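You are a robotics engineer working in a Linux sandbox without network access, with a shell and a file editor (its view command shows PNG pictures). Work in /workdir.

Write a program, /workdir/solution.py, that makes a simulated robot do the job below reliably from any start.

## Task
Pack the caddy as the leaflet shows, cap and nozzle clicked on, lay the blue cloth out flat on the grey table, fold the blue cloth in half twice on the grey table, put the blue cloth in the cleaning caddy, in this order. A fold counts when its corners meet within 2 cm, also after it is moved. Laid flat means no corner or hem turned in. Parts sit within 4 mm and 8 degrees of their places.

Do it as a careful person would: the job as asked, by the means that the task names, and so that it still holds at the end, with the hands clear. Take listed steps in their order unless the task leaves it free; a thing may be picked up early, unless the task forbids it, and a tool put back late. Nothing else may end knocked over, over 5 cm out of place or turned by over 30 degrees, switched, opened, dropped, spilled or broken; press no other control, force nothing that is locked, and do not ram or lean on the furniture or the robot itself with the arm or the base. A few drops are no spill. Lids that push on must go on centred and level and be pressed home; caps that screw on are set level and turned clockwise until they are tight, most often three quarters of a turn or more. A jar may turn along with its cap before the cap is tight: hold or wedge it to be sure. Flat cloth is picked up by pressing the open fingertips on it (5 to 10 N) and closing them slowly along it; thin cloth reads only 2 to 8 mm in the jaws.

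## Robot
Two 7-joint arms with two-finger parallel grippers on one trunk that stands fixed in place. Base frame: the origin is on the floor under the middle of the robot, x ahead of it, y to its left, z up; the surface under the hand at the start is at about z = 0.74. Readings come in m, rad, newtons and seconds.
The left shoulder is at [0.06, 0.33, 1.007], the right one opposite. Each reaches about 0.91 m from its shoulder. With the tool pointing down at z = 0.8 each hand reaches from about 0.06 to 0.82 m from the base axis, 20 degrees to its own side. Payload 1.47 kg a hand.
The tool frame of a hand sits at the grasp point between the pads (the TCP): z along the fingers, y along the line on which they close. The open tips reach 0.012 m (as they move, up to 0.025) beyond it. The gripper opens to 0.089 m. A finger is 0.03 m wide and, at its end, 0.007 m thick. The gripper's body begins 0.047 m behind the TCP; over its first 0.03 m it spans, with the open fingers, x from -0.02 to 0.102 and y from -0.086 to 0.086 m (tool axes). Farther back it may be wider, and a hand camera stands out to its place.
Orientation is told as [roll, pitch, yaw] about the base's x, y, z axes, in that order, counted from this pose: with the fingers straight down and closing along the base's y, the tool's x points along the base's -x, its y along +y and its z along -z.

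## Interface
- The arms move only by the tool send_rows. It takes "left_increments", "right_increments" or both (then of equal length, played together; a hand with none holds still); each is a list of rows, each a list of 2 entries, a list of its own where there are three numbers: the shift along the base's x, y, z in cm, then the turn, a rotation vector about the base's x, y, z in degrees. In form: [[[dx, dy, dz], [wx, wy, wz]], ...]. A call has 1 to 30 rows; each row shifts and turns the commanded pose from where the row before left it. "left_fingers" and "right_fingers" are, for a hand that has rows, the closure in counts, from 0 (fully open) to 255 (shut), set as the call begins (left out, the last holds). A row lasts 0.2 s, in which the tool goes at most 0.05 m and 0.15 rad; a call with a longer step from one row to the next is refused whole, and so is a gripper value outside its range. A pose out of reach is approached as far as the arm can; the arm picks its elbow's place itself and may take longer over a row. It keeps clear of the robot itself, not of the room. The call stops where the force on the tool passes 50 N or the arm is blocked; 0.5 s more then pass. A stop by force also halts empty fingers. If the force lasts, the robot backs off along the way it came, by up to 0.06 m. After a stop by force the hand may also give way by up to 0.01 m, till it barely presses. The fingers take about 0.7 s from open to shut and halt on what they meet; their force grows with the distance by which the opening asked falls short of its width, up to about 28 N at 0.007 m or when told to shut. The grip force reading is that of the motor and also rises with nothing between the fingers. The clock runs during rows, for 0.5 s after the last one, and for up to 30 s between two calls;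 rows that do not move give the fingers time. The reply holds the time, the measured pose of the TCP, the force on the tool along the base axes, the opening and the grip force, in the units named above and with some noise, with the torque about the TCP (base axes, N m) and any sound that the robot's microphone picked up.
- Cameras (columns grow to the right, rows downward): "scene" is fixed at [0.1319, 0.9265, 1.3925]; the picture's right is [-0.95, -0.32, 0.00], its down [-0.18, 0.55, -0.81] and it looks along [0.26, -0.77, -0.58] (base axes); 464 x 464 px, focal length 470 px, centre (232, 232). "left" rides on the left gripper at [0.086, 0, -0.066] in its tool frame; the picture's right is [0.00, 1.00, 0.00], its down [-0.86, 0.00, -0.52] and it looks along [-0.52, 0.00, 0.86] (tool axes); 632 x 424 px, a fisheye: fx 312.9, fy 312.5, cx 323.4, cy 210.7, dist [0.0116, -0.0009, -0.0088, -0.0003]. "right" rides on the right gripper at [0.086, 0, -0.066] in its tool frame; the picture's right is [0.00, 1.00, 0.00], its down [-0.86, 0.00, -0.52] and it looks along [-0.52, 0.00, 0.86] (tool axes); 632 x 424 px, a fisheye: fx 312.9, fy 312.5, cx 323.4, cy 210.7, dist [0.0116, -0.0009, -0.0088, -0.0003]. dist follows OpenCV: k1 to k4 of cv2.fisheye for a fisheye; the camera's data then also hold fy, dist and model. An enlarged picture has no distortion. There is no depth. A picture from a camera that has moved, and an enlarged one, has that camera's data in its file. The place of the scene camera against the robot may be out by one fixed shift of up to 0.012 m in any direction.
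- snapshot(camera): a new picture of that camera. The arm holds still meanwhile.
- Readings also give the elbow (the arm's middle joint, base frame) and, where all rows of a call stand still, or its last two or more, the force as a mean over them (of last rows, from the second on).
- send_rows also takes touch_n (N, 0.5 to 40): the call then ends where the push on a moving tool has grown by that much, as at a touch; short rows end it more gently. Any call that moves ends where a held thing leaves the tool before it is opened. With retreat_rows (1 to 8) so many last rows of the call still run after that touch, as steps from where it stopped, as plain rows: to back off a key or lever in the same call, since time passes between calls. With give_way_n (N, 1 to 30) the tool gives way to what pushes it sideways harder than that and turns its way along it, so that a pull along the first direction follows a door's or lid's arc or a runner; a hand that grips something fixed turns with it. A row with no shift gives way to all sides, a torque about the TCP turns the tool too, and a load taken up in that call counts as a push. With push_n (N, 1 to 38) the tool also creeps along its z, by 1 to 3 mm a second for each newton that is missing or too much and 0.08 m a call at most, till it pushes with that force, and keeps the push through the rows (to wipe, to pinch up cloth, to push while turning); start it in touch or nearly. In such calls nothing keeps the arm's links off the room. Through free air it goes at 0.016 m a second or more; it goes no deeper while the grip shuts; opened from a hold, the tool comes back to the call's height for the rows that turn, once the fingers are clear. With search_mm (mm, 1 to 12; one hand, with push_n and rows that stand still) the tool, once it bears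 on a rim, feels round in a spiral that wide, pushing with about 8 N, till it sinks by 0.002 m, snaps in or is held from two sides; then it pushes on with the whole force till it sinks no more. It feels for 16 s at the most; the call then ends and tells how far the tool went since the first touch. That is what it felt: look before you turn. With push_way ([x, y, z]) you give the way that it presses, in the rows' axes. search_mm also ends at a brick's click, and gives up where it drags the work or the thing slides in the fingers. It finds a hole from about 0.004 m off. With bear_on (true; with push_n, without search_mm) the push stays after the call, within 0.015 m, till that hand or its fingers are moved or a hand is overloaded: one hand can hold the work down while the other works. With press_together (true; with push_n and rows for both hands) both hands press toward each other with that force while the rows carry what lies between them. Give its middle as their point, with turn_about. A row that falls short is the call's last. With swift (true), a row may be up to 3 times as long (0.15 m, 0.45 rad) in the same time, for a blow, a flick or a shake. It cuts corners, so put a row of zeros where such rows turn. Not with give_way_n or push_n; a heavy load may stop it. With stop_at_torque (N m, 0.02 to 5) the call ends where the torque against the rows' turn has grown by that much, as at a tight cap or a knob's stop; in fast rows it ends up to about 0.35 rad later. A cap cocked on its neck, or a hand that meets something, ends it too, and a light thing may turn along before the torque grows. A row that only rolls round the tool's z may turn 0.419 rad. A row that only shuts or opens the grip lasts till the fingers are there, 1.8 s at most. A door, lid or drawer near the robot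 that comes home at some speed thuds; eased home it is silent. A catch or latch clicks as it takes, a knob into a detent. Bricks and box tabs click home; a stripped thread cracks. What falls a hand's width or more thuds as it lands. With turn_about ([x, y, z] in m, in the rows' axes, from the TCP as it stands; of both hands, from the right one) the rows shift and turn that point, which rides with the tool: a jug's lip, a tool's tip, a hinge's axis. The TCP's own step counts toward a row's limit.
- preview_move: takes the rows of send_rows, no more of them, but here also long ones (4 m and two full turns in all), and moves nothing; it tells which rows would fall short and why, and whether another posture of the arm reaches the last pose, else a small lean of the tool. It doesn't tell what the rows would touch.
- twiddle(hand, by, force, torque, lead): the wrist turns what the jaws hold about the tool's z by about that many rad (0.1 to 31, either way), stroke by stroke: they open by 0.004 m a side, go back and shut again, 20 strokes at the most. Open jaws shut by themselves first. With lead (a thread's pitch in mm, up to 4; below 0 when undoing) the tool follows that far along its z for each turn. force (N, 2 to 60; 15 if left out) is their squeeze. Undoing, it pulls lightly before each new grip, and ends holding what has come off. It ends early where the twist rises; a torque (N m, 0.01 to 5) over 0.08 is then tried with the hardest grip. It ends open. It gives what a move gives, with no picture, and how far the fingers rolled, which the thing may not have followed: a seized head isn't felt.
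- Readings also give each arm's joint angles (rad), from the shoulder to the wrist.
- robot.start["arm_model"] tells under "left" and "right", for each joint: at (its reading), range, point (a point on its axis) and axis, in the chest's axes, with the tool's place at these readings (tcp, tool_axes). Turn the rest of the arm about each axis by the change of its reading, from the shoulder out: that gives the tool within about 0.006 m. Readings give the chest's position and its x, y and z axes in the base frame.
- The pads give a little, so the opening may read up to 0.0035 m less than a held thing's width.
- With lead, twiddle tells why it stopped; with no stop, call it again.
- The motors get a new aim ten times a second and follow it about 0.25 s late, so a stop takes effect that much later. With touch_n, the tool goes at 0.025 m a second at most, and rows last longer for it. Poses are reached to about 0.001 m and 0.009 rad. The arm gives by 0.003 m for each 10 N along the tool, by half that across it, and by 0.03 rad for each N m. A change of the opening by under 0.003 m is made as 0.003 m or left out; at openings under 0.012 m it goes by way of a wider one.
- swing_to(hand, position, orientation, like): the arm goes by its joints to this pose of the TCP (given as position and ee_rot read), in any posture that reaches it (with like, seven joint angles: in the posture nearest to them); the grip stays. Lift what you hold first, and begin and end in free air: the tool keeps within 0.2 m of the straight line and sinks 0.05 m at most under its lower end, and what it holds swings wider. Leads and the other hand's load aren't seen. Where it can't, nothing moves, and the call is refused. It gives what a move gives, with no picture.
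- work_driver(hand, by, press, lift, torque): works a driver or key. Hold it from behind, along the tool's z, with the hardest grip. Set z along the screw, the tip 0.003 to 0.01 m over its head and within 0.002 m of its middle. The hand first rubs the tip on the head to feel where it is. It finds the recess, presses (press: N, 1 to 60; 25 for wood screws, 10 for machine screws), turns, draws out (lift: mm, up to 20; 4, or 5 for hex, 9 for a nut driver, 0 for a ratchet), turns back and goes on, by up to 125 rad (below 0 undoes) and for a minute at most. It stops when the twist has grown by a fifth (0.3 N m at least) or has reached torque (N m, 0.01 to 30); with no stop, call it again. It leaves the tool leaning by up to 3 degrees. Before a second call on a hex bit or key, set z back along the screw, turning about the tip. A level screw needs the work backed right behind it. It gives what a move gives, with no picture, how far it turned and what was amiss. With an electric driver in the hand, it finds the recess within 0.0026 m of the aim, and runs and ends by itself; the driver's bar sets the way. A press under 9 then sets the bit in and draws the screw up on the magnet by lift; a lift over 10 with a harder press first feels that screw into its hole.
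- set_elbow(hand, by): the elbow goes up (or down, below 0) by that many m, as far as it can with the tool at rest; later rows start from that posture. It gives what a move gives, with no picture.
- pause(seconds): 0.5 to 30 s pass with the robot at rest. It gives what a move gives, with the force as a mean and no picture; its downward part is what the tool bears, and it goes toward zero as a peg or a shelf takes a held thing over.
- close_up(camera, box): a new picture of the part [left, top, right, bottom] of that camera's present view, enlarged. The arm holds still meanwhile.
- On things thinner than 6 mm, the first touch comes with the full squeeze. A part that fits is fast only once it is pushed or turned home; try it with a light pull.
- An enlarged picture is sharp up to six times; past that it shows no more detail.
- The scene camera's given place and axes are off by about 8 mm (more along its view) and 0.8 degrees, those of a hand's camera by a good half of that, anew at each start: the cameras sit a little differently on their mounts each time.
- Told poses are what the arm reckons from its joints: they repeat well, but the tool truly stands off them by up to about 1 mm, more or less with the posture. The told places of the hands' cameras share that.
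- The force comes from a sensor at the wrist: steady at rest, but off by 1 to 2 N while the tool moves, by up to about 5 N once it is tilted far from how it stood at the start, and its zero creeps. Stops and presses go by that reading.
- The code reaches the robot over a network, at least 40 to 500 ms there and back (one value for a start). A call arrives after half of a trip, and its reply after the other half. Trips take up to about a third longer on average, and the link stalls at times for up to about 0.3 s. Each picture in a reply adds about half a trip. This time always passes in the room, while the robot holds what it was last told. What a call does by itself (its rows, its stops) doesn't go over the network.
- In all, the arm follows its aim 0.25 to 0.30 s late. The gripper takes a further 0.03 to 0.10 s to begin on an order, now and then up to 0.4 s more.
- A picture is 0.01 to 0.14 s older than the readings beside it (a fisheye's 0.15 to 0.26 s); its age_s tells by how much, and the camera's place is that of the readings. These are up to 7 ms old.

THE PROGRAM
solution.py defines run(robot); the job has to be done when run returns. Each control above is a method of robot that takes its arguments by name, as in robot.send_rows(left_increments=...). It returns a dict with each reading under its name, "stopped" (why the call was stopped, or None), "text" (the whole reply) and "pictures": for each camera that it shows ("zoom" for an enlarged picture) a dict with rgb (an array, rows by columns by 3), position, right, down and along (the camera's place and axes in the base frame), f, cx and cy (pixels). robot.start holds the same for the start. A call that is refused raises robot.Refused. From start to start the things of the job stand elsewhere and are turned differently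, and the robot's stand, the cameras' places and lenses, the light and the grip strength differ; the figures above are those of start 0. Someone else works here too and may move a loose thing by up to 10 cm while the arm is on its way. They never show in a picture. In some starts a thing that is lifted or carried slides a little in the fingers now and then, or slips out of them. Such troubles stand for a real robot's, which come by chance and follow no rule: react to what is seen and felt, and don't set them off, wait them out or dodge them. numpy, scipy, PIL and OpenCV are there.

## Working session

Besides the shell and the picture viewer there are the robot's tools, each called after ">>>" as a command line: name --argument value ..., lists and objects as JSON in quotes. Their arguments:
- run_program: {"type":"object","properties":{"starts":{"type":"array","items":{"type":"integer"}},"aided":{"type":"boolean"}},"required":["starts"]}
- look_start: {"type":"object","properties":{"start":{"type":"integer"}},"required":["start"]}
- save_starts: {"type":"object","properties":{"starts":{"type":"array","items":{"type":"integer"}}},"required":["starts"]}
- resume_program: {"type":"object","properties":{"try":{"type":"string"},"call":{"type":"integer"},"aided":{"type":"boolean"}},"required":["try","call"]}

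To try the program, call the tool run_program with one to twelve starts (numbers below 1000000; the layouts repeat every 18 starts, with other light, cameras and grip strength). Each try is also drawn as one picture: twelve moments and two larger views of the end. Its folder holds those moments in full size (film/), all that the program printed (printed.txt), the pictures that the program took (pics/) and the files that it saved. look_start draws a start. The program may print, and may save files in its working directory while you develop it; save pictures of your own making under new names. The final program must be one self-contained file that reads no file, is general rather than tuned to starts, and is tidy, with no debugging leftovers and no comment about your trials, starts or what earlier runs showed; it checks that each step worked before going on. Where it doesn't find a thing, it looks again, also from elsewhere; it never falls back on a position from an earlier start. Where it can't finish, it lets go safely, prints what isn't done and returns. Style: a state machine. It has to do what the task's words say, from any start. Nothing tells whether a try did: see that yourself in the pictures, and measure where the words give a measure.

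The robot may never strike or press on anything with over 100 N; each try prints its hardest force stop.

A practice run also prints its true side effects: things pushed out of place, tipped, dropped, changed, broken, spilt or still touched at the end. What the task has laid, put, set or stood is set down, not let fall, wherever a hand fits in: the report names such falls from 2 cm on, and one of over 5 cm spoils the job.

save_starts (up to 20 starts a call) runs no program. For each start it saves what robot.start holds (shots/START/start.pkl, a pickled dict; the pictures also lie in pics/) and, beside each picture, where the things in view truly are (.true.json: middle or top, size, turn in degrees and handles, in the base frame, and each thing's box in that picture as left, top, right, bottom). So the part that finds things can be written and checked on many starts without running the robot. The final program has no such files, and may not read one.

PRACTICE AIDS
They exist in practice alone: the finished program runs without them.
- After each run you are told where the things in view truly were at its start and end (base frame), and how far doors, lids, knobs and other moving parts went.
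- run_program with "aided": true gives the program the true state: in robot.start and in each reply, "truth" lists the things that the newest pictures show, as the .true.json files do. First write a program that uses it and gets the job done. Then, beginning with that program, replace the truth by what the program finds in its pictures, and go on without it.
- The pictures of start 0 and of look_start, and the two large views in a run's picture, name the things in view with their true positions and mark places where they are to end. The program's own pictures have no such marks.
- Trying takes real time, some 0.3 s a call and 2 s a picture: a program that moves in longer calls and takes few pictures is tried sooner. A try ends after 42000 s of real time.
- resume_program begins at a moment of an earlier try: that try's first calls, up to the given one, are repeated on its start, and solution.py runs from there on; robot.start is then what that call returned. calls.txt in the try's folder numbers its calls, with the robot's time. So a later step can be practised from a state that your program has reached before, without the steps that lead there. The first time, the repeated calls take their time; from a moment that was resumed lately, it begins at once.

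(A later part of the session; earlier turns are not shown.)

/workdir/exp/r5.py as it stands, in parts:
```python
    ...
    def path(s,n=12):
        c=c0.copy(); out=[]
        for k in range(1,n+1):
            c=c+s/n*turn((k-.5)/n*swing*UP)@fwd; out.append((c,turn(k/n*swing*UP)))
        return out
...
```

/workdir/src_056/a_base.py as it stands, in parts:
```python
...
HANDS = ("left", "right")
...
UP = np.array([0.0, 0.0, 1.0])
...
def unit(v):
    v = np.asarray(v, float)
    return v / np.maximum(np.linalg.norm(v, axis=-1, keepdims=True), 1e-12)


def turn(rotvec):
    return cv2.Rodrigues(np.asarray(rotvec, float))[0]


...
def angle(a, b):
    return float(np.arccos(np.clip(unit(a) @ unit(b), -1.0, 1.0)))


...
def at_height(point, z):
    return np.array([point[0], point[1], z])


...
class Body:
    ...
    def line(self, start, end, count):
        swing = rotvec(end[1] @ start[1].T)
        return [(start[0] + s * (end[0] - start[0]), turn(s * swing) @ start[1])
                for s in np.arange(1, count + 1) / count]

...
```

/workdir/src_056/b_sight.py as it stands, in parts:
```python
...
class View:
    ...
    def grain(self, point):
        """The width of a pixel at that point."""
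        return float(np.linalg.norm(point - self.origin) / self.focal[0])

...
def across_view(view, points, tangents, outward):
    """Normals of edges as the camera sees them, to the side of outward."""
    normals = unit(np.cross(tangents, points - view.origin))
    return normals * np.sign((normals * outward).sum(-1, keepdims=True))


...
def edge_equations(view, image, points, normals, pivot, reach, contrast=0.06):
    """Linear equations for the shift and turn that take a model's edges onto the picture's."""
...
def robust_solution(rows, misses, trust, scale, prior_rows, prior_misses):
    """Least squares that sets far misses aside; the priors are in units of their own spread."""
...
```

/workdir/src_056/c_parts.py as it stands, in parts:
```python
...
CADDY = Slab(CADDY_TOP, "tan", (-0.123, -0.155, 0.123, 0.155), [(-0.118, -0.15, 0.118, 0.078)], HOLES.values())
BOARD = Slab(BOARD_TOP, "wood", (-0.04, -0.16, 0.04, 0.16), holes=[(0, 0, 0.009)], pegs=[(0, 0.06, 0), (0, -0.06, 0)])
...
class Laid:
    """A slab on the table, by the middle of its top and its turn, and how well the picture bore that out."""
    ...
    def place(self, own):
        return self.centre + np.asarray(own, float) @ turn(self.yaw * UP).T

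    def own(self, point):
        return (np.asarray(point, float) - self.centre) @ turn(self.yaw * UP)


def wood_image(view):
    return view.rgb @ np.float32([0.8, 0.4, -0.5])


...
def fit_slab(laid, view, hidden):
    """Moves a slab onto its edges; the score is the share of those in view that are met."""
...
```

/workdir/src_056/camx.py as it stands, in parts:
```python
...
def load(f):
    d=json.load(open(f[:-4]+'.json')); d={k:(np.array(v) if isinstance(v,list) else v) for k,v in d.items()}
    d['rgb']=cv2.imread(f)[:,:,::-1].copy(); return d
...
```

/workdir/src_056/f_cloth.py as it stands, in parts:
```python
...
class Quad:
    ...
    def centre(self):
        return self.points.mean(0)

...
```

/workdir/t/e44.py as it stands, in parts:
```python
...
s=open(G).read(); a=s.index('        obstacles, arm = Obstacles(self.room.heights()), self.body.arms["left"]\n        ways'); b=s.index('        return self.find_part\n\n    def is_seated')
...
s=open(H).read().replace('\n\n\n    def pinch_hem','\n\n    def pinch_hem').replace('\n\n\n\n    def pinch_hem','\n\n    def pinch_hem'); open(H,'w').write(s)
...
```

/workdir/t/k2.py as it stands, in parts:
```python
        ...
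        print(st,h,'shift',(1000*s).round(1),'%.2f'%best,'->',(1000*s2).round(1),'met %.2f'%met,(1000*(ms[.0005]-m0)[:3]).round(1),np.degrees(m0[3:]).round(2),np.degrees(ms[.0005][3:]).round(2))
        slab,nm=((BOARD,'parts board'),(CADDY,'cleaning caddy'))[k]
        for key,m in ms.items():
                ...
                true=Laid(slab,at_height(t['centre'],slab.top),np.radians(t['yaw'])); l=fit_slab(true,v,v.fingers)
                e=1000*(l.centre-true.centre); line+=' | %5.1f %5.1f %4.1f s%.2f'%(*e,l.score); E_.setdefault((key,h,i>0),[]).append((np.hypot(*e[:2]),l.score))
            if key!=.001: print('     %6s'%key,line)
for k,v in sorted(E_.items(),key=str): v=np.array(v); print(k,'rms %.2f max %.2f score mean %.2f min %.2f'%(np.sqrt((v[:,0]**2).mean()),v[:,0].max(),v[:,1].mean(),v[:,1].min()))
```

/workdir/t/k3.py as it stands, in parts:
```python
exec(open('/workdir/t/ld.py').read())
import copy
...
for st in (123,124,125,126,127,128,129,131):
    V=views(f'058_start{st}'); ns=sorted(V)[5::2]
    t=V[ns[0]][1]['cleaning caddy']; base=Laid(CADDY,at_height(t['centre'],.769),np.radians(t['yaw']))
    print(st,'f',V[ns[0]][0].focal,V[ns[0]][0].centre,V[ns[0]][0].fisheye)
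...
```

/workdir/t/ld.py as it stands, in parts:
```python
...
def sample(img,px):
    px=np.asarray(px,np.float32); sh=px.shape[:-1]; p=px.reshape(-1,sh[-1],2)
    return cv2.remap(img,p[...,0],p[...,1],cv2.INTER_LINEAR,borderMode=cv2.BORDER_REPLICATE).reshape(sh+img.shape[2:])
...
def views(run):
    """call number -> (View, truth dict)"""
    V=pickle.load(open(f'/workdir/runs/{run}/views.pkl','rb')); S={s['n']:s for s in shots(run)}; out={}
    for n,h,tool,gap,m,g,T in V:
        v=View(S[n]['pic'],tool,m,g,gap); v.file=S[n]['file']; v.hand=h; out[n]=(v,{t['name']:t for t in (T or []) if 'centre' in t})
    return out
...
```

```bash
cd /workdir && cat > t/k4.py <<'E'
exec(open('/workdir/t/ld.py').read())
import copy
def adj(v,phi):
    w=copy.copy(v); p,R=v.tool; Q=turn(R@phi); w.origin=p+Q@(v.origin-p); w.axes=v.axes@Q.T; return w
def joint(laid,vs,free_shift=True):
    slab=laid.slab; phi=np.zeros(3); own=np.zeros((len(vs),3)); n=len(vs)
    for reach in (0.005,0.004,0.0025,0.0015,0.001):
        parts=[]
        for i,v0 in enumerate(vs):
            v=adj(v0,phi); p,R=v.tool; l=Laid(slab,laid.centre+own[i],laid.yaw)
            shown=v.sample(v0.fingers,l.place(slab.edge_points))<.5
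            pts,out=l.place(slab.edge_points[shown]),slab.edge_outward[shown]@turn(l.yaw*UP).T
            nr=across_view(v,pts,np.cross(UP,out),out)
            rows,miss,trust=edge_equations(v,wood_image(v),pts,nr,l.centre,max(reach,2*v.grain(l.centre)),.03)
            about=np.cross(pts-p,rows[:,:3])
            o=np.zeros((len(rows),3*n)); o[:,3*i:3*i+3]=rows[:,:3]
            parts.append((np.c_[-about@R,rows[:,[0,1,2,5]],o],miss,trust))
        rows,miss,trust=(np.concatenate(c) for c in zip(*parts))
        spread=np.r_[[.015]*3,.01,.01,.001,.05,[.0005 if free_shift else 1e-6]*3*n]
        step,met=robust_solution(rows,miss,trust,reach/5,np.diag(1/spread),-np.r_[phi,0,0,laid.centre[2]-slab.top,0,own.ravel()]/spread)
        phi=phi+step[:3]; laid=Laid(slab,laid.centre+step[3:6],laid.yaw+step[6],met); own+=step[7:].reshape(-1,3)
    return phi,laid
E_={}
for st in (123,124,125,126,127,128,129,131):
    V=views(f'058_start{st}'); ns=sorted(V)
    for k,h in enumerate(HANDS):
        slab,nm=((BOARD,'parts board'),(CADDY,'cleaning caddy'))[k]
        vs=[V[n][0] for n in ns[4+k::2]]; t=V[ns[4+k]][1][nm]; true=Laid(slab,at_height(t['centre'],slab.top),np.radians(t['yaw']))
        l0=fit_slab(true,vs[0],vs[0].fingers)
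        for key,f in (('old',lambda:(np.zeros(3),l0)),('4fix',lambda:joint(l0,vs,False)),('4free',lambda:joint(l0,vs)),('3fix',lambda:joint(l0,[vs[0],vs[1],vs[3]],False))):
            phi,l=f(); line='%s %s met %.2f z%.1f'%(key.ljust(5),np.degrees(phi).round(2),l.score,1000*(l.centre[2]-slab.top)); line=line.ljust(45)
            for i,v in enumerate(vs):
                w=adj(v,phi); l=fit_slab(true,w,v.fingers)
                e=1000*(l.centre-true.centre); line+=' | %5.1f %5.1f %4.1f s%.2f'%(*e,l.score); E_.setdefault((key,h,i>0),[]).append((np.hypot(*e[:2]),l.score))
            print(st,h[0],line)
for k,v in sorted(E_.items(),key=lambda kv:(kv[0][1],kv[0][2])): v=np.array(v); print(k,'rms %.2f max %.2f score mean %.2f min %.2f'%(np.sqrt((v[:,0]**2).mean()),v[:,0].max(),v[:,1].mean(),v[:,1].min()))
E
python3 t/k4.py
```

```text
123 l old   [0. 0. 0.] met 0.85 z0.0                |   2.4   0.7  0.0 s0.85 |   1.5  -0.7 -0.1 s0.74 |   2.3   0.2 -0.1 s0.85 |   0.8   0.6 -0.1 s0.73
123 l 4fix  [-0.2  -0.21  0.33] met 0.74 z-1.0      |   0.9   0.0  0.0 s0.85 |   0.9  -0.2 -0.1 s0.74 |   1.3  -0.3 -0.1 s0.85 |   1.2  -0.2 -0.1 s0.73
123 l 4free [-0.18 -0.24  0.32] met 0.75 z-1.0      |   0.8   0.2  0.0 s0.84 |   1.1  -0.1 -0.1 s0.74 |   1.3  -0.2 -0.1 s0.85 |   1.1  -0.2 -0.1 s0.73
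123 l 3fix  [-0.2  -0.21  0.31] met 0.71 z-1.0      |   0.9   0.0  0.0 s0.85 |   0.9  -0.2 -0.1 s0.74 |   1.3  -0.3 -0.1 s0.87 |   1.2  -0.2 -0.1 s0.73
123 r old   [0. 0. 0.] met 0.86 z-0.2               |  -2.6  -3.1 -0.2 s0.86 |  -1.8  -0.5 -0.2 s0.70 |  -1.5  -0.4 -0.2 s0.55 |  -1.7   0.2 -0.1 s0.57
123 r 4fix  [0.16 0.14 1.29] met 0.74 z-1.6         |  -2.4   0.0 -0.2 s0.78 |  -1.2   0.5 -0.7 s0.79 |  -1.0   0.4 -0.6 s0.64 |  -1.4   1.2 -0.4 s0.59
123 r 4free [0.18 0.26 1.22] met 0.81 z-1.5         |  -1.8  -0.0 -0.2 s0.80 |  -1.0   0.3 -0.7 s0.90 |  -0.8   0.5 -0.6 s0.58 |  -1.5   1.3 -0.5 s0.63
123 r 3fix  [0.14 0.15 1.37] met 0.74 z-1.6         |  -2.4   0.0 -0.2 s0.77 |  -1.3   0.5 -0.7 s0.80 |  -1.0   0.4 -0.6 s0.65 |  -1.4   1.3 -0.4 s0.59
124 l old   [0. 0. 0.] met 0.86 z-0.0               |  -1.4   0.8 -0.0 s0.86 |  -1.2   0.6 -0.1 s0.74 |   0.3   0.7 -0.0 s0.69 |   0.0  -0.1 -0.1 s0.71
124 l 4fix  [-0.22  0.13  0.23] met 0.86 z-1.5      |  -0.7   0.4 -0.0 s0.86 |  -2.0   0.4 -0.1 s0.71 |   0.5  -0.0 -0.0 s0.75 |  -1.4   0.1 -0.1 s0.75
124 l 4free [-0.16  0.14  0.2 ] met 0.88 z-1.6      |  -0.7   0.6 -0.0 s0.85 |  -1.7   0.3 -0.1 s0.73 |   0.6   0.1 -0.0 s0.75 |  -1.6   0.2 -0.1 s0.75
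124 l 3fix  [-0.15  0.13  0.11] met 0.88 z-1.8      |  -0.7   0.4 -0.0 s0.86 |  -1.7   0.4 -0.1 s0.69 |   0.6   0.2 -0.0 s0.75 |  -1.7   0.2 -0.1 s0.76
124 r old   [0. 0. 0.] met 0.98 z-0.1               |   1.0   0.9 -0.1 s0.98 |   1.2  -0.4 -0.2 s0.99 |   0.0   0.3 -0.4 s0.96 |  -0.8  -0.6 -0.6 s0.95
124 r 4fix  [-0.28 -0.1  -0.05] met 0.87 z-0.5      |   0.3  -0.7 -0.0 s1.00 |   0.1  -0.8 -0.3 s0.99 |  -0.0  -0.7 -0.3 s0.97 |   0.1  -0.8 -0.4 s1.00
124 r 4free [-0.23 -0.12  0.11] met 0.91 z-0.5      |   0.1  -0.2 -0.1 s0.99 |   0.1  -0.7 -0.3 s0.99 |  -0.2  -0.7 -0.3 s0.99 |  -0.2  -0.9 -0.5 s0.99
124 r 3fix  [-0.28 -0.11 -0.07] met 0.89 z-0.6      |   0.3  -0.8 -0.0 s1.00 |   0.1  -0.8 -0.3 s0.99 |  -0.0  -0.7 -0.3 s0.97 |   0.1  -0.8 -0.4 s0.99
125 l old   [0. 0. 0.] met 0.90 z-0.0               |  -1.5   0.1 -0.0 s0.90 |  -2.0   1.9 -0.1 s0.73 |  -1.0   0.5 -0.1 s0.95 |   0.9  -0.5 -0.0 s0.58
125 l 4fix  [ 0.2   0.46 -0.1 ] met 0.83 z-1.1      |   1.6   0.8 -0.0 s0.89 |  -0.8   0.6 -0.1 s0.84 |   0.8   0.8 -0.1 s0.95 |   0.8   0.6 -0.1 s0.76
125 l 4free [0.18 0.32 0.04] met 0.88 z-1.0         |   0.6   1.1 -0.0 s0.90 |  -1.0   1.0 -0.1 s0.82 |   0.3   0.8 -0.1 s0.95 |   0.6   0.3 -0.1 s0.76
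125 l 3fix  [ 0.23  0.45 -0.18] met 0.81 z-1.0      |   1.7   0.7 -0.0 s0.90 |  -0.7   0.6 -0.1 s0.84 |   0.8   0.9 -0.1 s0.95 |   0.7   0.7 -0.1 s0.76
125 r old   [0. 0. 0.] met 0.98 z-0.2               |  -0.3   1.8 -0.2 s0.98 |  -0.5   0.1 -0.2 s0.83 |   0.4   2.0 -0.3 s0.94 |  -1.1   2.9 -0.5 s0.97
125 r 4fix  [ 0.08 -0.28 -0.19] met 0.71 z-1.5      |  -1.6   1.8 -0.2 s0.95 |  -0.6   1.0 -0.1 s0.77 |  -0.4   2.6 -0.2 s0.85 |  -1.3   2.4 -0.4 s0.81
125 r 4free [ 0.1  -0.17 -0.13] met 0.89 z-1.2      |  -1.0   2.1 -0.2 s0.97 |  -0.5   0.7 -0.2 s0.78 |  -0.1   2.6 -0.3 s0.87 |  -1.4   2.6 -0.5 s0.89
125 r 3fix  [ 0.13 -0.31 -0.32] met 0.73 z-1.4      |  -1.6   1.8 -0.2 s0.95 |  -0.5   1.2 -0.1 s0.77 |  -0.5   2.8 -0.2 s0.85 |  -1.5   2.4 -0.4 s0.78
126 l old   [0. 0. 0.] met 0.85 z-0.0               |  -0.1   0.4 -0.0 s0.85 |   2.4   1.3 -0.0 s0.56 |   0.4   1.6 -0.1 s0.79 |   0.2   0.9 -0.0 s0.86
126 l 4fix  [-0.35  0.23  0.61] met 0.85 z-1.3      |   0.5   0.3 -0.0 s0.84 |   0.7   0.4 -0.1 s0.72 |   0.7   0.3 -0.1 s0.88 |   1.8   0.8 -0.0 s0.89
126 l 4free [-0.21  0.2   0.47] met 0.87 z-1.3      |   0.6   0.6 -0.0 s0.84 |   1.3   0.6 -0.0 s0.73 |   0.8   0.7 -0.1 s0.88 |   1.3   0.9 -0.0 s0.84
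126 l 3fix  [-0.26  0.12  0.44] met 0.81 z-1.7      |   0.0   0.3 -0.0 s0.85 |   1.2   0.8 -0.0 s0.71 |   0.5   0.7 -0.1 s0.87 |   1.3   0.7 -0.0 s0.86
126 r old   [0. 0. 0.] met 1.00 z-0.0               |   3.3   0.2 -0.0 s1.00 |   1.7  -1.8 -0.2 s0.91 |   1.4   0.7 -0.1 s0.99 |  -0.8   1.3 -0.3 s0.97
126 r 4fix  [-0.23 -0.6   0.26] met 0.85 z-1.1      |  -0.1  -0.7 -0.2 s0.95 |   0.4  -1.3 -0.2 s0.80 |   0.1  -0.5 -0.2 s0.88 |   0.1  -0.7 -0.5 s0.95
126 r 4free [-0.16 -0.53  0.34] met 0.91 z-1.0      |   0.2  -0.2 -0.2 s0.98 |   0.6  -1.3 -0.3 s0.82 |   0.2  -0.3 -0.3 s0.96 |  -0.2  -0.6 -0.5 s0.96
126 r 3fix  [-0.22 -0.6   0.21] met 0.82 z-1.1      |  -0.1  -0.7 -0.2 s0.95 |   0.4  -1.3 -0.2 s0.80 |   0.1  -0.4 -0.2 s0.88 |   0.0  -0.6 -0.5 s0.95
127 l old   [0. 0. 0.] met 0.89 z-0.0               |   2.6  -0.3 -0.0 s0.89 |  -0.0  -1.6 -0.0 s0.64 |   2.0  -0.8 -0.0 s0.81 |   1.2   0.6 -0.1 s0.73
127 l 4fix  [ 0.04 -0.47 -0.17] met 0.85 z-1.9      |   0.1  -0.3 -0.0 s0.80 |   0.5  -0.5 -0.0 s0.54 |   0.4  -0.5 -0.0 s0.64 |   0.4  -0.5 -0.0 s0.53
127 l 4free [ 0.04 -0.45 -0.16] met 0.86 z-1.8      |   0.2  -0.3 -0.0 s0.80 |   0.5  -0.6 -0.0 s0.54 |   0.5  -0.5 -0.0 s0.66 |   0.4  -0.4 -0.0 s0.53
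127 l 3fix  [ 0.04 -0.48 -0.16] met 0.82 z-1.9      |   0.1  -0.3 -0.0 s0.80 |   0.5  -0.5 -0.0 s0.54 |   0.4  -0.5 -0.0 s0.66 |   0.4  -0.5 -0.0 s0.52
127 r old   [0. 0. 0.] met 0.96 z-0.1               |  -0.3   1.1 -0.1 s0.96 |  -0.7   0.1 -0.6 s0.98 |  -0.5   0.3 -0.7 s0.98 |  -0.3   0.6 -0.3 s0.88
127 r 4fix  [ 0.05  0.01 -0.7 ] met 0.87 z-1.1      |  -1.1   0.1 -0.2 s0.88 |  -0.9  -0.2 -0.5 s0.94 |  -1.0   0.2 -0.6 s0.82 |  -1.0   0.4 -0.3 s0.88
127 r 4free [ 0.06  0.06 -0.29] met 0.90 z-1.0      |  -0.4   0.8 -0.2 s0.94 |  -0.6  -0.1 -0.6 s0.98 |  -0.5   0.4 -0.7 s0.96 |  -0.7   0.6 -0.3 s0.90
127 r 3fix  [ 0.05  0.01 -0.76] met 0.83 z-1.0      |  -1.2  -0.0 -0.2 s0.87 |  -0.9  -0.2 -0.5 s0.92 |  -1.0   0.3 -0.5 s0.75 |  -1.0   0.3 -0.3 s0.88
128 l old   [0. 0. 0.] met 0.80 z-0.0               |   0.4   0.3 -0.0 s0.80 |  -1.4   0.3 -0.1 s0.67 |   1.3   0.7 -0.0 s0.89 |  -1.0   0.2 -0.0 s0.55
128 l 4fix  [0.04 0.03 0.12] met 0.82 z-1.9         |   0.5   0.8 -0.0 s0.80 |  -1.2   0.3 -0.1 s0.68 |   1.5   0.8 -0.0 s0.89 |  -1.1   0.3 -0.0 s0.58
128 l 4free [ 0.06 -0.04  0.08] met 0.88 z-1.8      |   0.1   0.8 -0.0 s0.80 |  -1.2   0.4 -0.0 s0.65 |   1.3   0.9 -0.0 s0.87 |  -1.4   0.1 -0.0 s0.58
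128 l 3fix  [ 0.21 -0.05 -0.17] met 0.84 z-1.9      |   0.3   0.9 -0.0 s0.85 |  -0.6   0.5 -0.0 s0.64 |   1.4   1.4 -0.0 s0.89 |  -1.9   0.3 -0.0 s0.61
128 r old   [0. 0. 0.] met 1.00 z-0.1               |   0.8   0.6 -0.1 s1.00 |   1.3  -0.7 -0.5 s0.99 |   0.5   0.5 -0.4 s0.98 |  -0.6   0.4 -0.2 s1.00
128 r 4fix  [-0.21 -0.18  0.16] met 0.82 z-1.0      |  -0.1  -0.4 -0.2 s0.98 |   0.6  -0.6 -0.5 s0.95 |   0.7  -0.4 -0.2 s0.85 |   0.2  -0.1 -0.3 s1.00
128 r 4free [-0.17 -0.12  0.39] met 0.88 z-0.8      |   0.4   0.2 -0.1 s1.00 |   0.9  -0.9 -0.6 s0.99 |   0.8  -0.3 -0.3 s0.91 |   0.3  -0.0 -0.3 s1.00
128 r 3fix  [-0.21 -0.2   0.09] met 0.81 z-1.0      |  -0.2  -0.5 -0.2 s0.98 |   0.5  -0.6 -0.5 s0.92 |   0.6  -0.3 -0.2 s0.85 |   0.2  -0.2 -0.3 s1.00
129 l old   [0. 0. 0.] met 0.75 z-0.0               |   2.1   1.9 -0.0 s0.75 |   2.4  -0.5 -0.0 s0.62 |   2.2   0.5 -0.0 s0.72 |   0.7   0.5 -0.0 s0.65
129 l 4fix  [-0.27 -0.12 -0.04] met 0.72 z-1.5      |   1.1   0.5  0.0 s0.74 |   1.2  -0.1 -0.0 s0.59 |   1.5  -0.1 -0.0 s0.72 |   1.5  -0.2 -0.0 s0.61
129 l 4free [-0.24 -0.14 -0.01] met 0.75 z-1.5      |   1.0   0.7  0.0 s0.74 |   1.4  -0.1 -0.0 s0.59 |   1.5   0.0 -0.0 s0.73 |   1.4  -0.2 -0.0 s0.60
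129 l 3fix  [-0.23 -0.14 -0.11] met 0.69 z-1.5      |   1.1   0.5  0.0 s0.74 |   1.4  -0.1 -0.0 s0.60 |   1.5   0.1 -0.0 s0.70 |   1.4  -0.2 -0.0 s0.60
129 r old   [0. 0. 0.] met 0.99 z-0.0               |   2.5   1.8 -0.0 s0.99 |   2.8  -0.3  0.1 s0.94 |   1.0   1.3 -0.1 s0.99 |  -0.7   0.2 -0.1 s0.99
129 r 4fix  [-0.46 -0.2   0.25] met 0.83 z-0.4      |   1.1  -0.5  0.0 s0.99 |   1.2  -0.9 -0.3 s0.97 |   1.3  -0.7 -0.2 s1.00 |   1.2  -0.7 -0.1 s0.98
129 r 4free [-0.41 -0.22  0.25] met 0.84 z-0.4      |   1.1  -0.2  0.0 s0.99 |   1.3  -0.8 -0.3 s0.98 |   1.2  -0.6 -0.2 s1.00 |   1.0  -0.8 -0.1 s0.98
129 r 3fix  [-0.46 -0.18  0.21] met 0.78 z-0.5      |   1.2  -0.6  0.0 s0.99 |   1.2  -0.9 -0.4 s0.97 |   1.3  -0.7 -0.2 s0.99 |   1.1  -0.7 -0.1 s0.98
131 l old   [0. 0. 0.] met 0.84 z-0.0               |  -2.1   0.6 -0.0 s0.84 |   0.9   1.7 -0.1 s0.79 |  -0.3   0.5 -0.0 s0.79 |   0.6   0.8 -0.0 s0.56
131 l 4fix  [ 0.07  0.21 -0.08] met 0.86 z-1.4      |  -0.8   0.7 -0.0 s0.84 |   1.0   1.1 -0.1 s0.82 |   0.5   0.7 -0.0 s0.90 |  -2.1   1.0 -0.0 s0.73
131 l 4free [ 0.02  0.22 -0.02] met 0.88 z-1.5      |  -0.7   0.6 -0.0 s0.86 |   0.7   1.0 -0.1 s0.82 |   0.4   0.5 -0.0 s0.94 |  -1.9   1.0 -0.0 s0.70
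131 l 3fix  [0.02 0.22 0.02] met 0.86 z-1.5         |  -0.7   0.8 -0.0 s0.85 |   0.8   1.0 -0.1 s0.82 |   0.4   0.5 -0.0 s0.92 |  -1.9   1.0 -0.0 s0.70
131 r old   [0. 0. 0.] met 0.97 z-0.2               |   1.2   3.0 -0.2 s0.97 |   0.8  -0.2 -0.3 s0.87 |   0.7   1.1 -0.2 s0.76 |  -0.6   1.3 -0.5 s0.85
131 r 4fix  [-0.1  -0.14 -0.56] met 0.82 z-1.2      |   0.0   1.0 -0.3 s0.96 |   1.0   0.2 -0.2 s0.78 |   0.6   1.0 -0.4 s0.79 |   0.0   1.2 -0.6 s0.95
131 r 4free [-0.12 -0.12 -0.51] met 0.93 z-1.1      |   0.2   1.1 -0.3 s0.96 |   0.9   0.1 -0.2 s0.79 |   0.6   1.0 -0.4 s0.79 |   0.1   1.3 -0.6 s0.95
131 r 3fix  [-0.1  -0.14 -0.52] met 0.79 z-1.1      |   0.1   1.1 -0.3 s0.96 |   0.9   0.2 -0.2 s0.79 |   0.6   1.0 -0.4 s0.76 |   0.0   1.2 -0.6 s0.95
('old', 'left', False) rms 1.98 max 2.85 score mean 0.84 min 0.75
('4fix', 'left', False) rms 1.03 max 1.74 score mean 0.83 min 0.74
('4free', 'left', False) rms 0.93 max 1.25 score mean 0.83 min 0.74
('3fix', 'left', False) rms 1.02 max 1.80 score mean 0.84 min 0.74
('old', 'left', True) rms 1.64 max 2.81 score mean 0.72 min 0.55
('4fix', 'left', True) rms 1.30 max 2.36 score mean 0.74 min 0.53
('4free', 'left', True) rms 1.28 max 2.14 score mean 0.74 min 0.53
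('3fix', 'left', True) rms 1.32 max 2.15 score mean 0.74 min 0.52
('old', 'right', False) rms 2.63 max 4.10 score mean 0.97 min 0.86
('4fix', 'right', False) rms 1.45 max 2.43 score mean 0.93 min 0.78
('4free', 'right', False) rms 1.22 max 2.29 score mean 0.95 min 0.80
('3fix', 'right', False) rms 1.48 max 2.42 score mean 0.94 min 0.77
('old', 'right', True) rms 1.53 max 3.10 score mean 0.90 min 0.55
('4fix', 'right', True) rms 1.31 max 2.71 score mean 0.87 min 0.59
('4free', 'right', True) rms 1.29 max 2.96 score mean 0.90 min 0.58
('3fix', 'right', True) rms 1.34 max 2.89 score mean 0.87 min 0.59
```

```bash
cd /workdir && cat t/nz2.py; python3 t/nz2.py | tail -70
```

```text
import glob,re,numpy as np,sys
part=sys.argv[1] if len(sys.argv)>1 else 'nozzle'
rows=[]
for f in sorted(glob.glob('runs/0[45]*/log.txt')):
    L=open(f).read().split('\n'); base=held=None; plan=''
    for i,l in enumerate(L):
        if l.startswith('      plan'): plan=l
        m=re.search(r'seat True.*base \w+ .*ERR\[(.*?)\] T(\d+)',l)
        if m: base=np.array(m[1].split(),float); bt=int(m[2])
        m=re.search(r'held nominal %s .*?ERR\[(.*?)\] T(\d+) \| fit %s s([\d.]+) .*?ERR\[(.*?)\]'%(part,part),l)
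        if m: held=np.array((m[4] if float(m[3])>.45 else m[1]).split(),float); ht=int(m[2]); used=float(m[3])
        if 'SEAT_PART '+part in l and base is not None and held is not None:
            seg=[]
            for x in L[i+1:]:
                if re.match(r'#\d+ t=',x): break
                seg.append(x)
            pr=[x for x in seg if x.startswith('      press')]
            dn=[x for x in seg if x.startswith('      down')]
            if not pr: continue
            first='True' in pr[0] or (len(pr)>1 and 'press 2 ' in pr[1] and 'True' in pr[1]); anyc='True' in pr[-1]
            d=(held-base)[:2]
            rows.append((np.linalg.norm(d),f[5:-8],l.split('|')[1][1],plan.split()[2],held[:2],base[:2],ht,bt,dn[0].split()[1],first,anyc,used)); base=held=None
for r in sorted(rows,key=lambda r:r[0]): print('%.1f'%r[0],*r[1:])
0.1 045_start36 r g-45/13 [-0.7 -0. ] [-0.7  0.1] 1 0 10.3 True True 0.17
0.2 048_start74 l g-45/13 [0.4 0.2] [ 0.4 -0. ] 2 0 9.2 False False 0.25
0.2 047_start63 l g-45/13 [-1.1 -1.7] [-1.3 -1.8] 1 0 10.4 True True 0.28
0.2 049_start56 l g-45/13 [0.5 0.2] [0.4 0.4] 0 0 9.9 True True 0.25
0.3 047_start68 r g-45/13 [ 0.1 -0. ] [-0.1  0.2] 1 0 9.5 True True 0.24
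0.3 049_start29 r g100/12 [0.3 0.9] [0.1 0.7] 1 0 9.4 True True 0.34
0.3 048_start86 r g-45/13 [-0.3 -0.3] [-0.6 -0.4] 2 0 10.1 True True 0.19
0.4 045_start42 r g-45/13 [ 0.9 -0.2] [ 0.6 -0.5] 1 0 8.4 True True 0.2
0.4 048_start82 r g-45/13 [ 0.2 -0.2] [0.4 0.2] 1 0 10.4 True True 0.24
0.5 045_start38 l g-45/13 [-0.3  0.3] [-0.6  0.7] 1 0 10.2 False True 0.19
0.5 047_start61 r g-45/13 [-0.2  0.1] [-0.7  0.1] 1 0 9.4 True True 0.25
0.5 047_start64 r g-45/13 [ 0.1 -0. ] [0.6 0.1] 2 0 10.0 True True 0.31
0.5 049_start22 r g-45/13 [-0.2 -0. ] [-0.1 -0.5] 1 0 12.5 False False 0.12
0.6 048_start77 l g-45/13 [0.7 1.3] [1.3 1.5] 1 0 9.1 True True 0.19
0.6 055_start118 r g-45/13 [-0.1  0.2] [-0.3  0.8] 1 0 11.5 True True 0.37
0.6 047_start58 r g-45/13 [-0.3  0.1] [0.2 0.5] 1 0 9.7 True True 0.26
0.7 045_start53 r g-45/13 [-0.1 -0.3] [0.5 0. ] 1 0 10.0 True True 0.22
0.7 055_start115 r g-45/13 [0.1 0.1] [-0.2 -0.5] 1 0 12.3 True True 0.12
0.7 055_start119 r g-45/13 [0.3 0.4] [0.9 0.7] 1 0 9.9 True True 0.16
0.7 048_start73 r g-45/13 [-0.3 -0.2] [ 0.4 -0.1] 1 0 11.8 True True 0.2
0.7 048_start80 r g-45/13 [ 0.7 -0.3] [ 0.9 -1. ] 1 0 9.4 True True 0.08
0.8 055_start116 r g-45/13 [-0.1 -0.3] [-0.6 -0.9] 1 0 10.0 True True 0.18
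0.8 047_start59 l g-45/13 [-0.2 -0.3] [ 0.2 -1. ] 1 0 10.7 True True 0.14
0.8 048_start75 r g-45/13 [ 0.6 -0.4] [ 0. -1.] 1 0 10.5 True True 0.18
1.0 055_start120 r g-45/13 [-0.1  0.7] [ 0.3 -0.2] 1 0 11.5 True True 0.06
1.0 045_start52 r g-45/13 [0.2 0.1] [ 0.2 -0.9] 0 0 10.8 True True 0.14
1.0 049_start39 r g-45/13 [ 0.3 -0.2] [-0.7 -0.2] 4 0 13.1 True True 0.11
1.0 049_start43 r g-45/13 [-0.3 -0.1] [-0.4  0.9] 1 0 11.5 True True 0.16
1.0 047_start54 r g-45/13 [0.4 0.2] [-0.6  0.4] 1 0 10.6 True True 0.26
1.0 048_start89 r g-45/13 [-0.4 -0.1] [0.6 0.2] 2 0 10.9 True True 0.26
1.0 049_start25 l g-45/13 [ 1.  -0.8] [0.7 0.2] 0 0 9.7 False True 0.24
1.0 055_start112 r g-45/13 [-0.7  0.1] [ 0.3 -0.2] 1 0 10.0 True True 0.26
1.1 053_start101 r g-45/13 [0.8 0.1] [0.7 1.2] 1 0 10.6 True True 0.11
1.2 049_start21 r g-45/13 [ 0.7 -0.4] [ 0.3 -1.5] 3 0 9.7 True True 0.2
1.2 048_start72 r g-45/13 [-0.   0.6] [ 0.4 -0.5] 1 0 12.7 True True 0.23
1.2 049_start24 r g-45/13 [0.8 0.5] [1.  1.7] 1 0 11.3 True True 0.14
1.3 055_start101 r g100/32 [-0.2 -0.3] [0.8 0.6] 2 0 14.2 False False 0.27
1.4 049_start49 r g-45/13 [-0.6  0.3] [ 0.7 -0.3] 1 0 10.4 True True 0.23
1.4 055_start121 r g-45/13 [-0.6 -0.1] [0.  1.2] 1 0 11.5 False False 0.2
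1.5 047_start57 r g-45/13 [ 0.6 -0.7] [-0.5  0.3] 3 0 9.3 True True 0.36
1.5 055_start122 l g100/32 [1.6 0.5] [0.1 0.8] 1 0 14.2 False False 0.45
1.6 047_start67 r g-45/13 [-0.1 -0.5] [-1.1  0.7] 0 0 10.7 True True 0.37
1.6 049_start31 r g-45/13 [-0.8 -0.4] [0.7 0.1] 1 0 10.2 True True 0.21
1.6 045_start51 r g-45/13 [-0.   0.1] [ 1.6 -0.1] 3 0 13.5 False False 0.14
1.6 048_start88 r g-45/13 [ 0.8 -0.6] [-0.8 -0.3] 1 0 13.3 True True 0.08
1.7 045_start50 l g100/32 [-0.9 -0.8] [-0.2  0.7] 0 0 11.1 True True 0.51
1.7 049_start65 r g-45/13 [-0.5 -0.1] [0.6 1.2] 1 0 10.5 True True 0.17
1.7 055_start113 l g-45/13 [0.1 0.5] [-1.  -0.8] 1 0 11.2 False False 0.11
1.7 045_start39 r g-45/13 [1.  0.3] [-0.  -1.1] 4 0 15.0 False False 0.06
1.8 048_start84 r g-45/13 [0.  1.3] [-0.4 -0.5] 4 0 10.9 True True 0.18
2.1 045_start47 r g-45/13 [-0.1 -1.5] [0.8 0.4] 0 0 12.7 True True 0.1
2.2 049_start33 r g-45/13 [-0.7  0.5] [-1.8 -1.4] 1 0 13.7 True True 0.11
2.3 048_start78 r g-45/13 [-0.5  1. ] [ 1.  -0.7] 1 0 11.0 False False 0.16
2.6 045_start48 r g-45/13 [-0.1  1. ] [-1.  -1.4] 3 0 12.0 True True 0.21
2.7 055_start117 l g-45/13 [-1.  -0.5] [-2.5 -2.7] 1 0 12.0 False False 0.19
2.9 047_start69 r g-45/13 [-1.4 -2.4] [-0.8  0.4] 1 0 13.0 False False 0.14
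2.9 057_start131 l g-45/13 [-0.   1.1] [ 0.4 -1.8] 2 0 12.1 False False 0.26
3.4 055_start114 r g-45/13 [-0.8  3.5] [0.8 0.5] 2 0 11.3 False False 0.21
```

```bash
cd /workdir && cat src/e_plan.py
```

```text
# ---------------------------------------------------------------- how to carry a part

STAND_OFF = 0.065
ENTRY = {SPRAY: 0.024, BRUSH: 0.024, BLOWER: 0.024, CAP: 0.024, NOZZLE: 0.01}
BASES = {CAP: (SPRAY, 0.083), NOZZLE: (BLOWER, 0.085)}


class Grip:
    """A way to hold a part: the angle of its top from the back of the hand towards the camera (degrees), the height
    on the part that lies between the pads, how far behind the tips and towards the camera that is (mm), and a cost."""

    def __init__(self, slant, height, depth, shift=0.0, cost=0.0):
        self.slant, self.cost = np.radians(slant), cost
        self.height, self.depth, self.shift = height / 1000, depth / 1000, shift / 1000

    def width(self, part):
        """The part's greatest width between the pads."""
        beyond = np.linspace(0, part.length, 50) - self.height
        behind = self.depth + beyond * np.cos(self.slant)
        between = (np.abs(self.shift + beyond * np.sin(self.slant)) < 0.015) & (behind > 0) & (behind < 0.038)
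        return 2 * max(part.radius_at(self.height + by) for by in beyond[between])

    def poses(self, placed):
        """Tool poses all round the part that hold it so, with the jaws closing nearly level."""
        axis = placed.axis
        first = unit(np.cross(axis, UP if abs(axis[2]) < 0.95 else heading(0)))
        turns = np.arange(24)[:, None] * np.pi / 12
        y = np.cos(turns) * first + np.sin(turns) * np.cross(axis, first)
        x = np.sin(self.slant) * axis + np.cos(self.slant) * np.cross(axis, y)
        R = np.dstack([x, y, np.cross(x, y)])
        R = R[(np.abs(y[:, 2]) < 0.3) & (R[:, 2, 2] < 0.2) & (x[:, 2] > -0.8)]
        return placed.at(self.height) - R @ [self.shift, 0, tip_length(self.width(placed.part)) - self.depth], R


GRIPS = {
    SPRAY: [Grip(0, 66, 11), Grip(40, 60, 15), Grip(70, 52, 11), Grip(90, 50, 15), Grip(-90, 50, 15)],
    BLOWER: [Grip(0, 50, 12), Grip(40, 50, 15), Grip(65, 50, 16), Grip(82.6, 50, 18), Grip(-82.6, 50, 18)],
    BRUSH: [Grip(38, 54, 12), Grip(50, 58, 14), Grip(65, 58, 14), Grip(72, 60, 4.5, cost=0.5), Grip(88, 60, 8.5),
            Grip(-88, 60, 8.5)],
    CAP: [Grip(0, 19, 11), Grip(35, 20, 7, cost=0.2), Grip(75, 19, 8.5), Grip(90, 17, 12), Grip(-90, 15, 12),
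          Grip(160, 12, 9, -5), Grip(-110, 14, 7, -3), Grip(180, 13, 13), Grip(90, 28, 12, cost=0.4),
          Grip(90, 2, 12, cost=0.4), Grip(-90, 28, 12, cost=0.4), Grip(-90, 2, 12, cost=0.4)],
    NOZZLE: [Grip(-45, 13, 4.6, -10.4), Grip(100, 12, 6.5), Grip(-100, 12, 6.5), Grip(0, 12, 8),
             Grip(100, 0, 8.5, cost=0.3), Grip(-100, 0, 8.5, cost=0.3), Grip(-60, 11, 5.9, -11.6, 0.2),
             Grip(100, 32, 3.2, cost=0.6), Grip(-100, 32, 3.2, cost=0.6)]}


@dataclass
class Hold:
    """A hand at a part: its pose, its joints, how wide it can open there, and what speaks against it."""
    p: np.ndarray
    R: np.ndarray
    q: np.ndarray
    opening: float
    cost: float


@dataclass
class Transfer:
    """One trip of a part: to its seat, or to a free spot where the other hand or another grip takes over."""
    hand: str
    grip: Grip
    pick: Hold
    place: Hold
    target: Placed
    final: bool
    cost: float


def seat_of(part, room):
    """Where the part belongs."""
    if part in BASES:
        base, height = room.parts[BASES[part][0]], BASES[part][1]
        return Placed(part, base.at(height + part.length / 2), base.axis)
    hole = room.slabs[CADDY].place([*HOLES[part][:2], 0])
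    return Placed(part, at_height(hole, HOLE_FLOOR + part.length / 2), UP)


def stand_off(p, R, rise=0.0):
    return p - STAND_OFF * R[..., 2] + rise * UP


class Planner:
    """Finds the cheapest chain of one or two trips that brings a part to its seat."""

    def __init__(self, body, room, part, failed=()):
        self.body, self.part, self.failed = body, part, failed
        self.heights = room.heights((part,), max(0.74, room.parts[part].centre[0] + 0.07))
        self.obstacles = Obstacles(self.heights)
        self.at_seat = Obstacles(room.heights(but=(part, BASES[part][0]))) if part in BASES else self.obstacles
        self.seat = seat_of(part, room)
        self.seats = {(hand, grip): self.holds(hand, grip, [self.seat], self.at_seat, ENTRY[part])[0]
                      for hand, grip in product(HANDS, GRIPS[part])}

    def holds(self, hand, grip, places, obstacles, rise=0.0):
        """For each place of the part, the ways in which that hand can hold it there."""
        poses = [grip.poses(placed) for placed in places]
        owner = np.repeat(np.arange(len(places)), [len(p) for p, _ in poses])
        p, R = (np.concatenate(column) for column in zip(*poses))
        arm, width, found = self.body.arms[hand], grip.width(self.part), [[] for _ in places]
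        (fingers, rest), (wide, wide_rest) = (hand_shape(width, width + extra) for extra in (0.009, 0.02))
        wrists, opposite = p - 0.25 * R[..., 2], self.body.arms[other(hand)].shoulder
        keep = ((np.linalg.norm(wrists - arm.shoulder, axis=1) < 0.73) & (np.hypot(*(wrists - opposite).T[:2]) > 0.25)
                & ((wrists[:, 0] > 0.17) | (np.abs(wrists[:, 1]) > 0.5)))
        p, R, owner = p[keep], R[keep], owner[keep]
        short = np.maximum(-obstacles.clearance(p, R, fingers, 0.0025), 0) / np.maximum(-R[:, 2, 2], 0.01)
        p = p - (short + 0.001 * (short > 0))[:, None] * R[..., 2]
        keep = (short < 0.55 * grip.depth - 0.001) & (obstacles.clearance(p, R, rest, 0.008) > 0.004)
        p, R, owner, short = p[keep], R[keep], owner[keep], short[keep]
        q, back = arm.postures(p, R), stand_off(p, R, rise)
        slack = np.minimum(arm.slack(q), arm.slack(arm.postures(back, R)))
        height = np.minimum(obstacles.arm_clearance(arm, q), obstacles.clearance(p, R, wide_rest, 0.02) + 0.01)
        roomy = (obstacles.clearance(p, R, wide, 0.008) > -0.0005) & (obstacles.clearance(p, R, wide_rest, 0.008) > 0)
        cost = (3 * np.clip(0.3 - slack, 0, 1) + 15 * np.clip(0.04 - height, 0, 0.04) + 0.5 * ~roomy
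                + 0.2 * np.arccos(np.clip(-R[:, 2, 2], -1, 1)) + 1.5 * np.abs(R[:, 2, 1])
                + 2.5 * np.clip(0.45 - q[:, 5], 0, 0.4) + 2 * short / grip.depth)
        for other_hand, place, turned in self.failed:
            alike = (np.linalg.norm(p - place, axis=1) < 0.03) & ((R * turned).sum((1, 2)) > 2.8)
            cost += 2.5 * alike * (other_hand == hand)
        for i in np.flatnonzero((slack > 0.03) & (obstacles.arm_clearance(arm, q) > 0)):
            found[owner[i]].append(Hold(p[i], R[i], q[i], width + (0.02 if roomy[i] else 0.009), cost[i]))
        return found

    def trip(self, hand, grip, picks, places, target, extra=0.0):
        now = self.body.joints(hand)
        trips = [Transfer(hand, grip, pick, place, target, target is self.seat, extra + grip.cost + pick.cost
                          + place.cost + 0.04 * (np.abs(pick.q - now).sum() + np.abs(pick.q - place.q).sum()))
                 for pick, place in product(picks, places)]
        return min(trips, key=lambda trip: trip.cost, default=None)

    def free_spots(self):
        """A few well spread places on the bare table between the arms, with a cost for being hemmed in."""
        x, y = GRID[..., 0], GRID[..., 1]
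        room = CELL * cv2.distanceTransform(np.uint8((self.heights < TABLE + 0.002) & (x > NEAR_EDGE)), cv2.DIST_L2, 5)
        merit = np.minimum(room, 0.1) - 0.15 * np.abs(y) - 0.2 * np.clip(x - 0.5, 0, 1)
        merit[(room < self.part.length / 2 + 0.015) | (x < NEAR_EDGE + 0.065) | (np.abs(y) > 0.3)] = -1
        spots = []
        while merit.max() > -1 and len(spots) < 10:
            cell = np.unravel_index(merit.argmax(), merit.shape)
            spots.append((GRID[cell], 6 * max(0.0, 0.09 - room[cell])))
            merit[np.linalg.norm(GRID - GRID[cell], axis=-1) < 0.06] = -1
        return spots

    def stopovers(self):
        """Ways to leave the part on the table, each with the cost of getting it from there to its seat."""
        tilts = [tilt for tilt in self.part.tilts if tilt < 3 and (tilt > 1 or self.part.radius > 0.013)]
        axes = [np.cos(tilt) * UP + np.sin(tilt) * heading(azimuth)
                for tilt in tilts for azimuth in (np.arange(12) * np.pi / 6 if tilt else (0.0,))]
        pairs = list(product(self.free_spots(), axes))
        places = [Placed(self.part, spot + self.part.rise(axis) * UP, axis) for (spot, _), axis in pairs]
        costs = np.full(len(places), np.inf)
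        for (hand, grip), seats in self.seats.items():
            for i, picks in enumerate(self.holds(hand, grip, places, self.obstacles) if seats and places else ()):
                best = [min(holds, key=lambda hold: hold.cost) for holds in (picks, seats) if holds]
                if picks:
                    onward = grip.cost + best[0].cost + best[1].cost + 0.04 * np.abs(best[0].q - best[1].q).sum()
                    costs[i] = min(costs[i], 0.6 + onward + pairs[i][0][1])
        return [(placed, cost) for placed, cost in zip(places, costs) if cost < np.inf]

    def plan(self, placed, patience):
        """The next trip for the part; the less patience is left, the more a stopover counts against it."""
        picks = {key: self.holds(*key, [placed], self.obstacles)[0] for key in self.seats}
        trips = [self.trip(*key, picks[key], self.seats[key], self.seat) for key in self.seats]
        if min((trip.cost for trip in trips if trip), default=np.inf) > 1.0:
            stopovers = self.stopovers()
            for key in (key for key in self.seats if picks[key] and stopovers):
                holds = self.holds(*key, [target for target, _ in stopovers], self.obstacles)
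                trips += [self.trip(*key, picks[key], places, target, cost + 2.0 * (1 - patience))
                          for places, (target, cost) in zip(holds, stopovers)]
        return min((trip for trip in trips if trip), key=lambda trip: trip.cost, default=None)

    def onward(self, trip, to_seat):
        """A new end for a trip whose part is in the hand already."""
        ends = [(self.seat, 0.0 if to_seat else 9.0, self.seats[trip.hand, trip.grip])]
        stopovers = self.stopovers()
        if stopovers:
            holds = self.holds(trip.hand, trip.grip, [target for target, _ in stopovers], self.obstacles)
            ends += [(*stopover, places) for stopover, places in zip(stopovers, holds)]
        here = replace(trip.pick, q=self.body.joints(trip.hand))
        trips = [self.trip(trip.hand, trip.grip, [here], places, target, cost) for target, cost, places in ends]
        return min((trip for trip in trips if trip), key=lambda trip: trip.cost, default=None)
```

```bash
cd /workdir && cat > t/k5.py <<'E'
exec(open('/workdir/t/ld.py').read())
import re
for part in ('nozzle','cap'):
  out=[]
  for f in sorted(glob.glob('runs/0[45]*/log.txt')):
    if not os.path.exists(f[:-7]+'views.pkl'): continue
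    V={v[0]:v for v in pickle.load(open(f[:-7]+'views.pkl','rb'))}
    L=open(f).read().split('\n'); n=None; held=None
    for l in L:
        m=re.match(r'#(\d+) t=.* (\w+) (\w+) \|',l)
        if m: n=int(m[1]) if (m[2],m[3])==('AIM_PART',part) else None; held=None
        m=re.search(r'held nominal %s .*?ERR\[(.*?)\] T(\d+) \| fit %s s([\d.]+) .*?ERR\[(.*?)\]'%(part,part),l)
        if m: held=np.array((m[4] if float(m[3])>.45 else m[1]).split(),float)
        m=re.search(r'seat True.*base \w+ s([\d.]+) .*ERR\[(.*?)\] T(\d+)',l)
        if m and n and n+1 in V and held is not None:
            e=np.array(m[2].split(),float); p,R=V[n+1][2]; cam=p+R@[.086,0,-.066]; T={t['name']:t for t in V[n+1][6]}
            b=np.array(T['air blower' if part=='nozzle' else 'screen spray']['centre']); r=unit((b-cam)*[1,1,0]); t=np.cross(UP,r)
            out.append([e@r,e@t,e[2],held@r,held@t,held[2],float(m[1]),np.degrees(angle(b-cam,-UP)),np.degrees(angle(R[:,2],-UP)),1000*np.linalg.norm(b-p)])
  out=np.array(out); out=out[np.abs(out[:,:6]).max(1)<6]
  print(part,len(out),'base radial tang z | held radial tang z | score, view angle, lean, dist'); print(out.mean(0).round(2)); print(out.std(0).round(2))
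  d=out[:,3:5]-out[:,:2]; print(' diff mean',d.mean(0).round(2),'sd',d.std(0).round(2))
E
python3 t/k5.py
```

```text
Traceback (most recent call last):
  File "/workdir/t/k5.py", line 19, in <module>
    out=np.array(out); out=out[np.abs(out[:,:6]).max(1)<6]
                                      ~~~^^^^^^
IndexError: too many indices for array: array is 1-dimensional, but 2 were indexed
```

```bash
cd /workdir && grep -n -A4 "AIM_PART nozzle" runs/055_start114/log.txt; ls runs/055_start114; python3 -c "
import pickle
print([v[0] for v in pickle.load(open('runs/055_start114/views.pkl','rb'))][:60])"
```

```text
142:#153 t=363.2 real=533 AIM_PART nozzle | r [ 0.4303 -0.6384  0.9271] gap 14.7
143-      held nominal nozzle s1.00 [ 0.4242 -0.6155  0.9296] t0.4 ERR[-0.8  3.5  1.6] T2 | fit nozzle s0.21 [ 0.4242 -0.6155  0.9289] t0.4 ERR[-0.8  3.5  0.9] T2 d_tool [ 0.5 -0.   0.5] dang 0.0
144-#154 t=363.2 real=534 SEAT_PART nozzle | r [ 0.4303 -0.6384  0.9271] gap 14.7
145-   #156 send_rows STOP stopped in row 3 (right hand): the force on the tool changed by as much as was asked; the commanded pose now l
146-      down 11.3 F [ 0.5 -0.7  0.5]
calls.pkl
calls.txt
film
film.png
log.txt
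pics
printed.txt
solution.py
views.pkl
[9, 10, 13, 24, 29, 36, 38, 41, 46, 53, 55, 58, 70, 75, 77, 84, 86, 90, 94, 105, 110, 112, 120, 141, 143, 146, 152, 154, 165, 186, 188, 189, 190, 191, 193, 199, 208, 209, 211, 212, 219, 220, 224, 225, 227, 234, 239, 240, 243, 246, 248, 256, 262, 268]
```

```bash
cd /workdir && cat > t/k5.py <<'E'
exec(open('/workdir/t/ld.py').read())
import re
for part in ('nozzle','cap'):
  out=[]; H=[]
  for f in sorted(glob.glob('runs/0[45]*/log.txt')):
    if not os.path.exists(f[:-7]+'views.pkl'): continue
    V={v[0]:v for v in pickle.load(open(f[:-7]+'views.pkl','rb'))}
    L=open(f).read().split('\n'); n=None; held=None
    for l in L:
        m=re.match(r'#(\d+) t=.* (\w+) (\w+) \|',l)
        if m: n=min([k for k in V if k>int(m[1])],default=None) if m[3]==part else None
        m=re.search(r'held nominal %s .*?ERR\[(.*?)\] T(\d+) \| fit %s s([\d.]+) .*?ERR\[(.*?)\]'%(part,part),l)
        if m and n: H.append(np.r_[np.array(m[1].split(),float)@V[n][2][1],np.array(m[4].split(),float)@V[n][2][1],float(m[3])])
        m=re.search(r'seat True.*base \w+ s([\d.]+) .*ERR\[(.*?)\] T(\d+)',l)
        if m and n:
            e=np.array(m[2].split(),float); p,R=V[n][2]; cam=p+R@[.086,0,-.066]; T={t['name']:t for t in V[n][6]}
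            b=np.array(T['air blower' if part=='nozzle' else 'screen spray']['centre']); r=unit((b-cam)*[1,1,0]); t=np.cross(UP,r)
            out.append([e@r,e@t,e[2],float(m[1]),np.degrees(angle(b-cam,-UP)),np.degrees(angle(R[:,2],-UP)),1000*np.linalg.norm(b-p),1000*np.linalg.norm(b-cam)])
  out=np.array(out); out=out[np.abs(out[:,:3]).max(1)<6]; H=np.array(H); H=H[np.abs(H[:,:3]).max(1)<6]
  print(part,len(out),'base radial tang z | score, view angle, lean, dist tcp, cam'); print(out.mean(0).round(2)); print(out.std(0).round(2))
  print(' held tool frame nominal | fit | score',len(H),H.mean(0).round(2),H.std(0).round(2))
E
python3 t/k5.py
```

```text
nozzle 54 base radial tang z | score, view angle, lean, dist tcp, cam
[ -0.01   0.11  -1.     0.99   8.59  19.21 168.03 235.23]
[0.97 0.68 0.55 0.02 4.06 3.   2.97 1.11]
 held tool frame nominal | fit | score 58 [-0.24 -0.03 -0.42  0.08 -0.03 -0.1   0.21] [1.05 0.5  0.9  1.15 0.5  1.05 0.09]
cap 61 base radial tang z | score, view angle, lean, dist tcp, cam
[ -0.32   0.07  -0.45   0.94   8.63  19.83 171.64 250.01]
[ 0.88  0.63  0.51  0.11  5.75 11.47  2.06  9.75]
 held tool frame nominal | fit | score 59 [ 0.25 -0.05  0.4  -0.25 -0.08  0.4   0.64] [1.23 0.43 1.22 1.08 0.42 1.15 0.24]
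```

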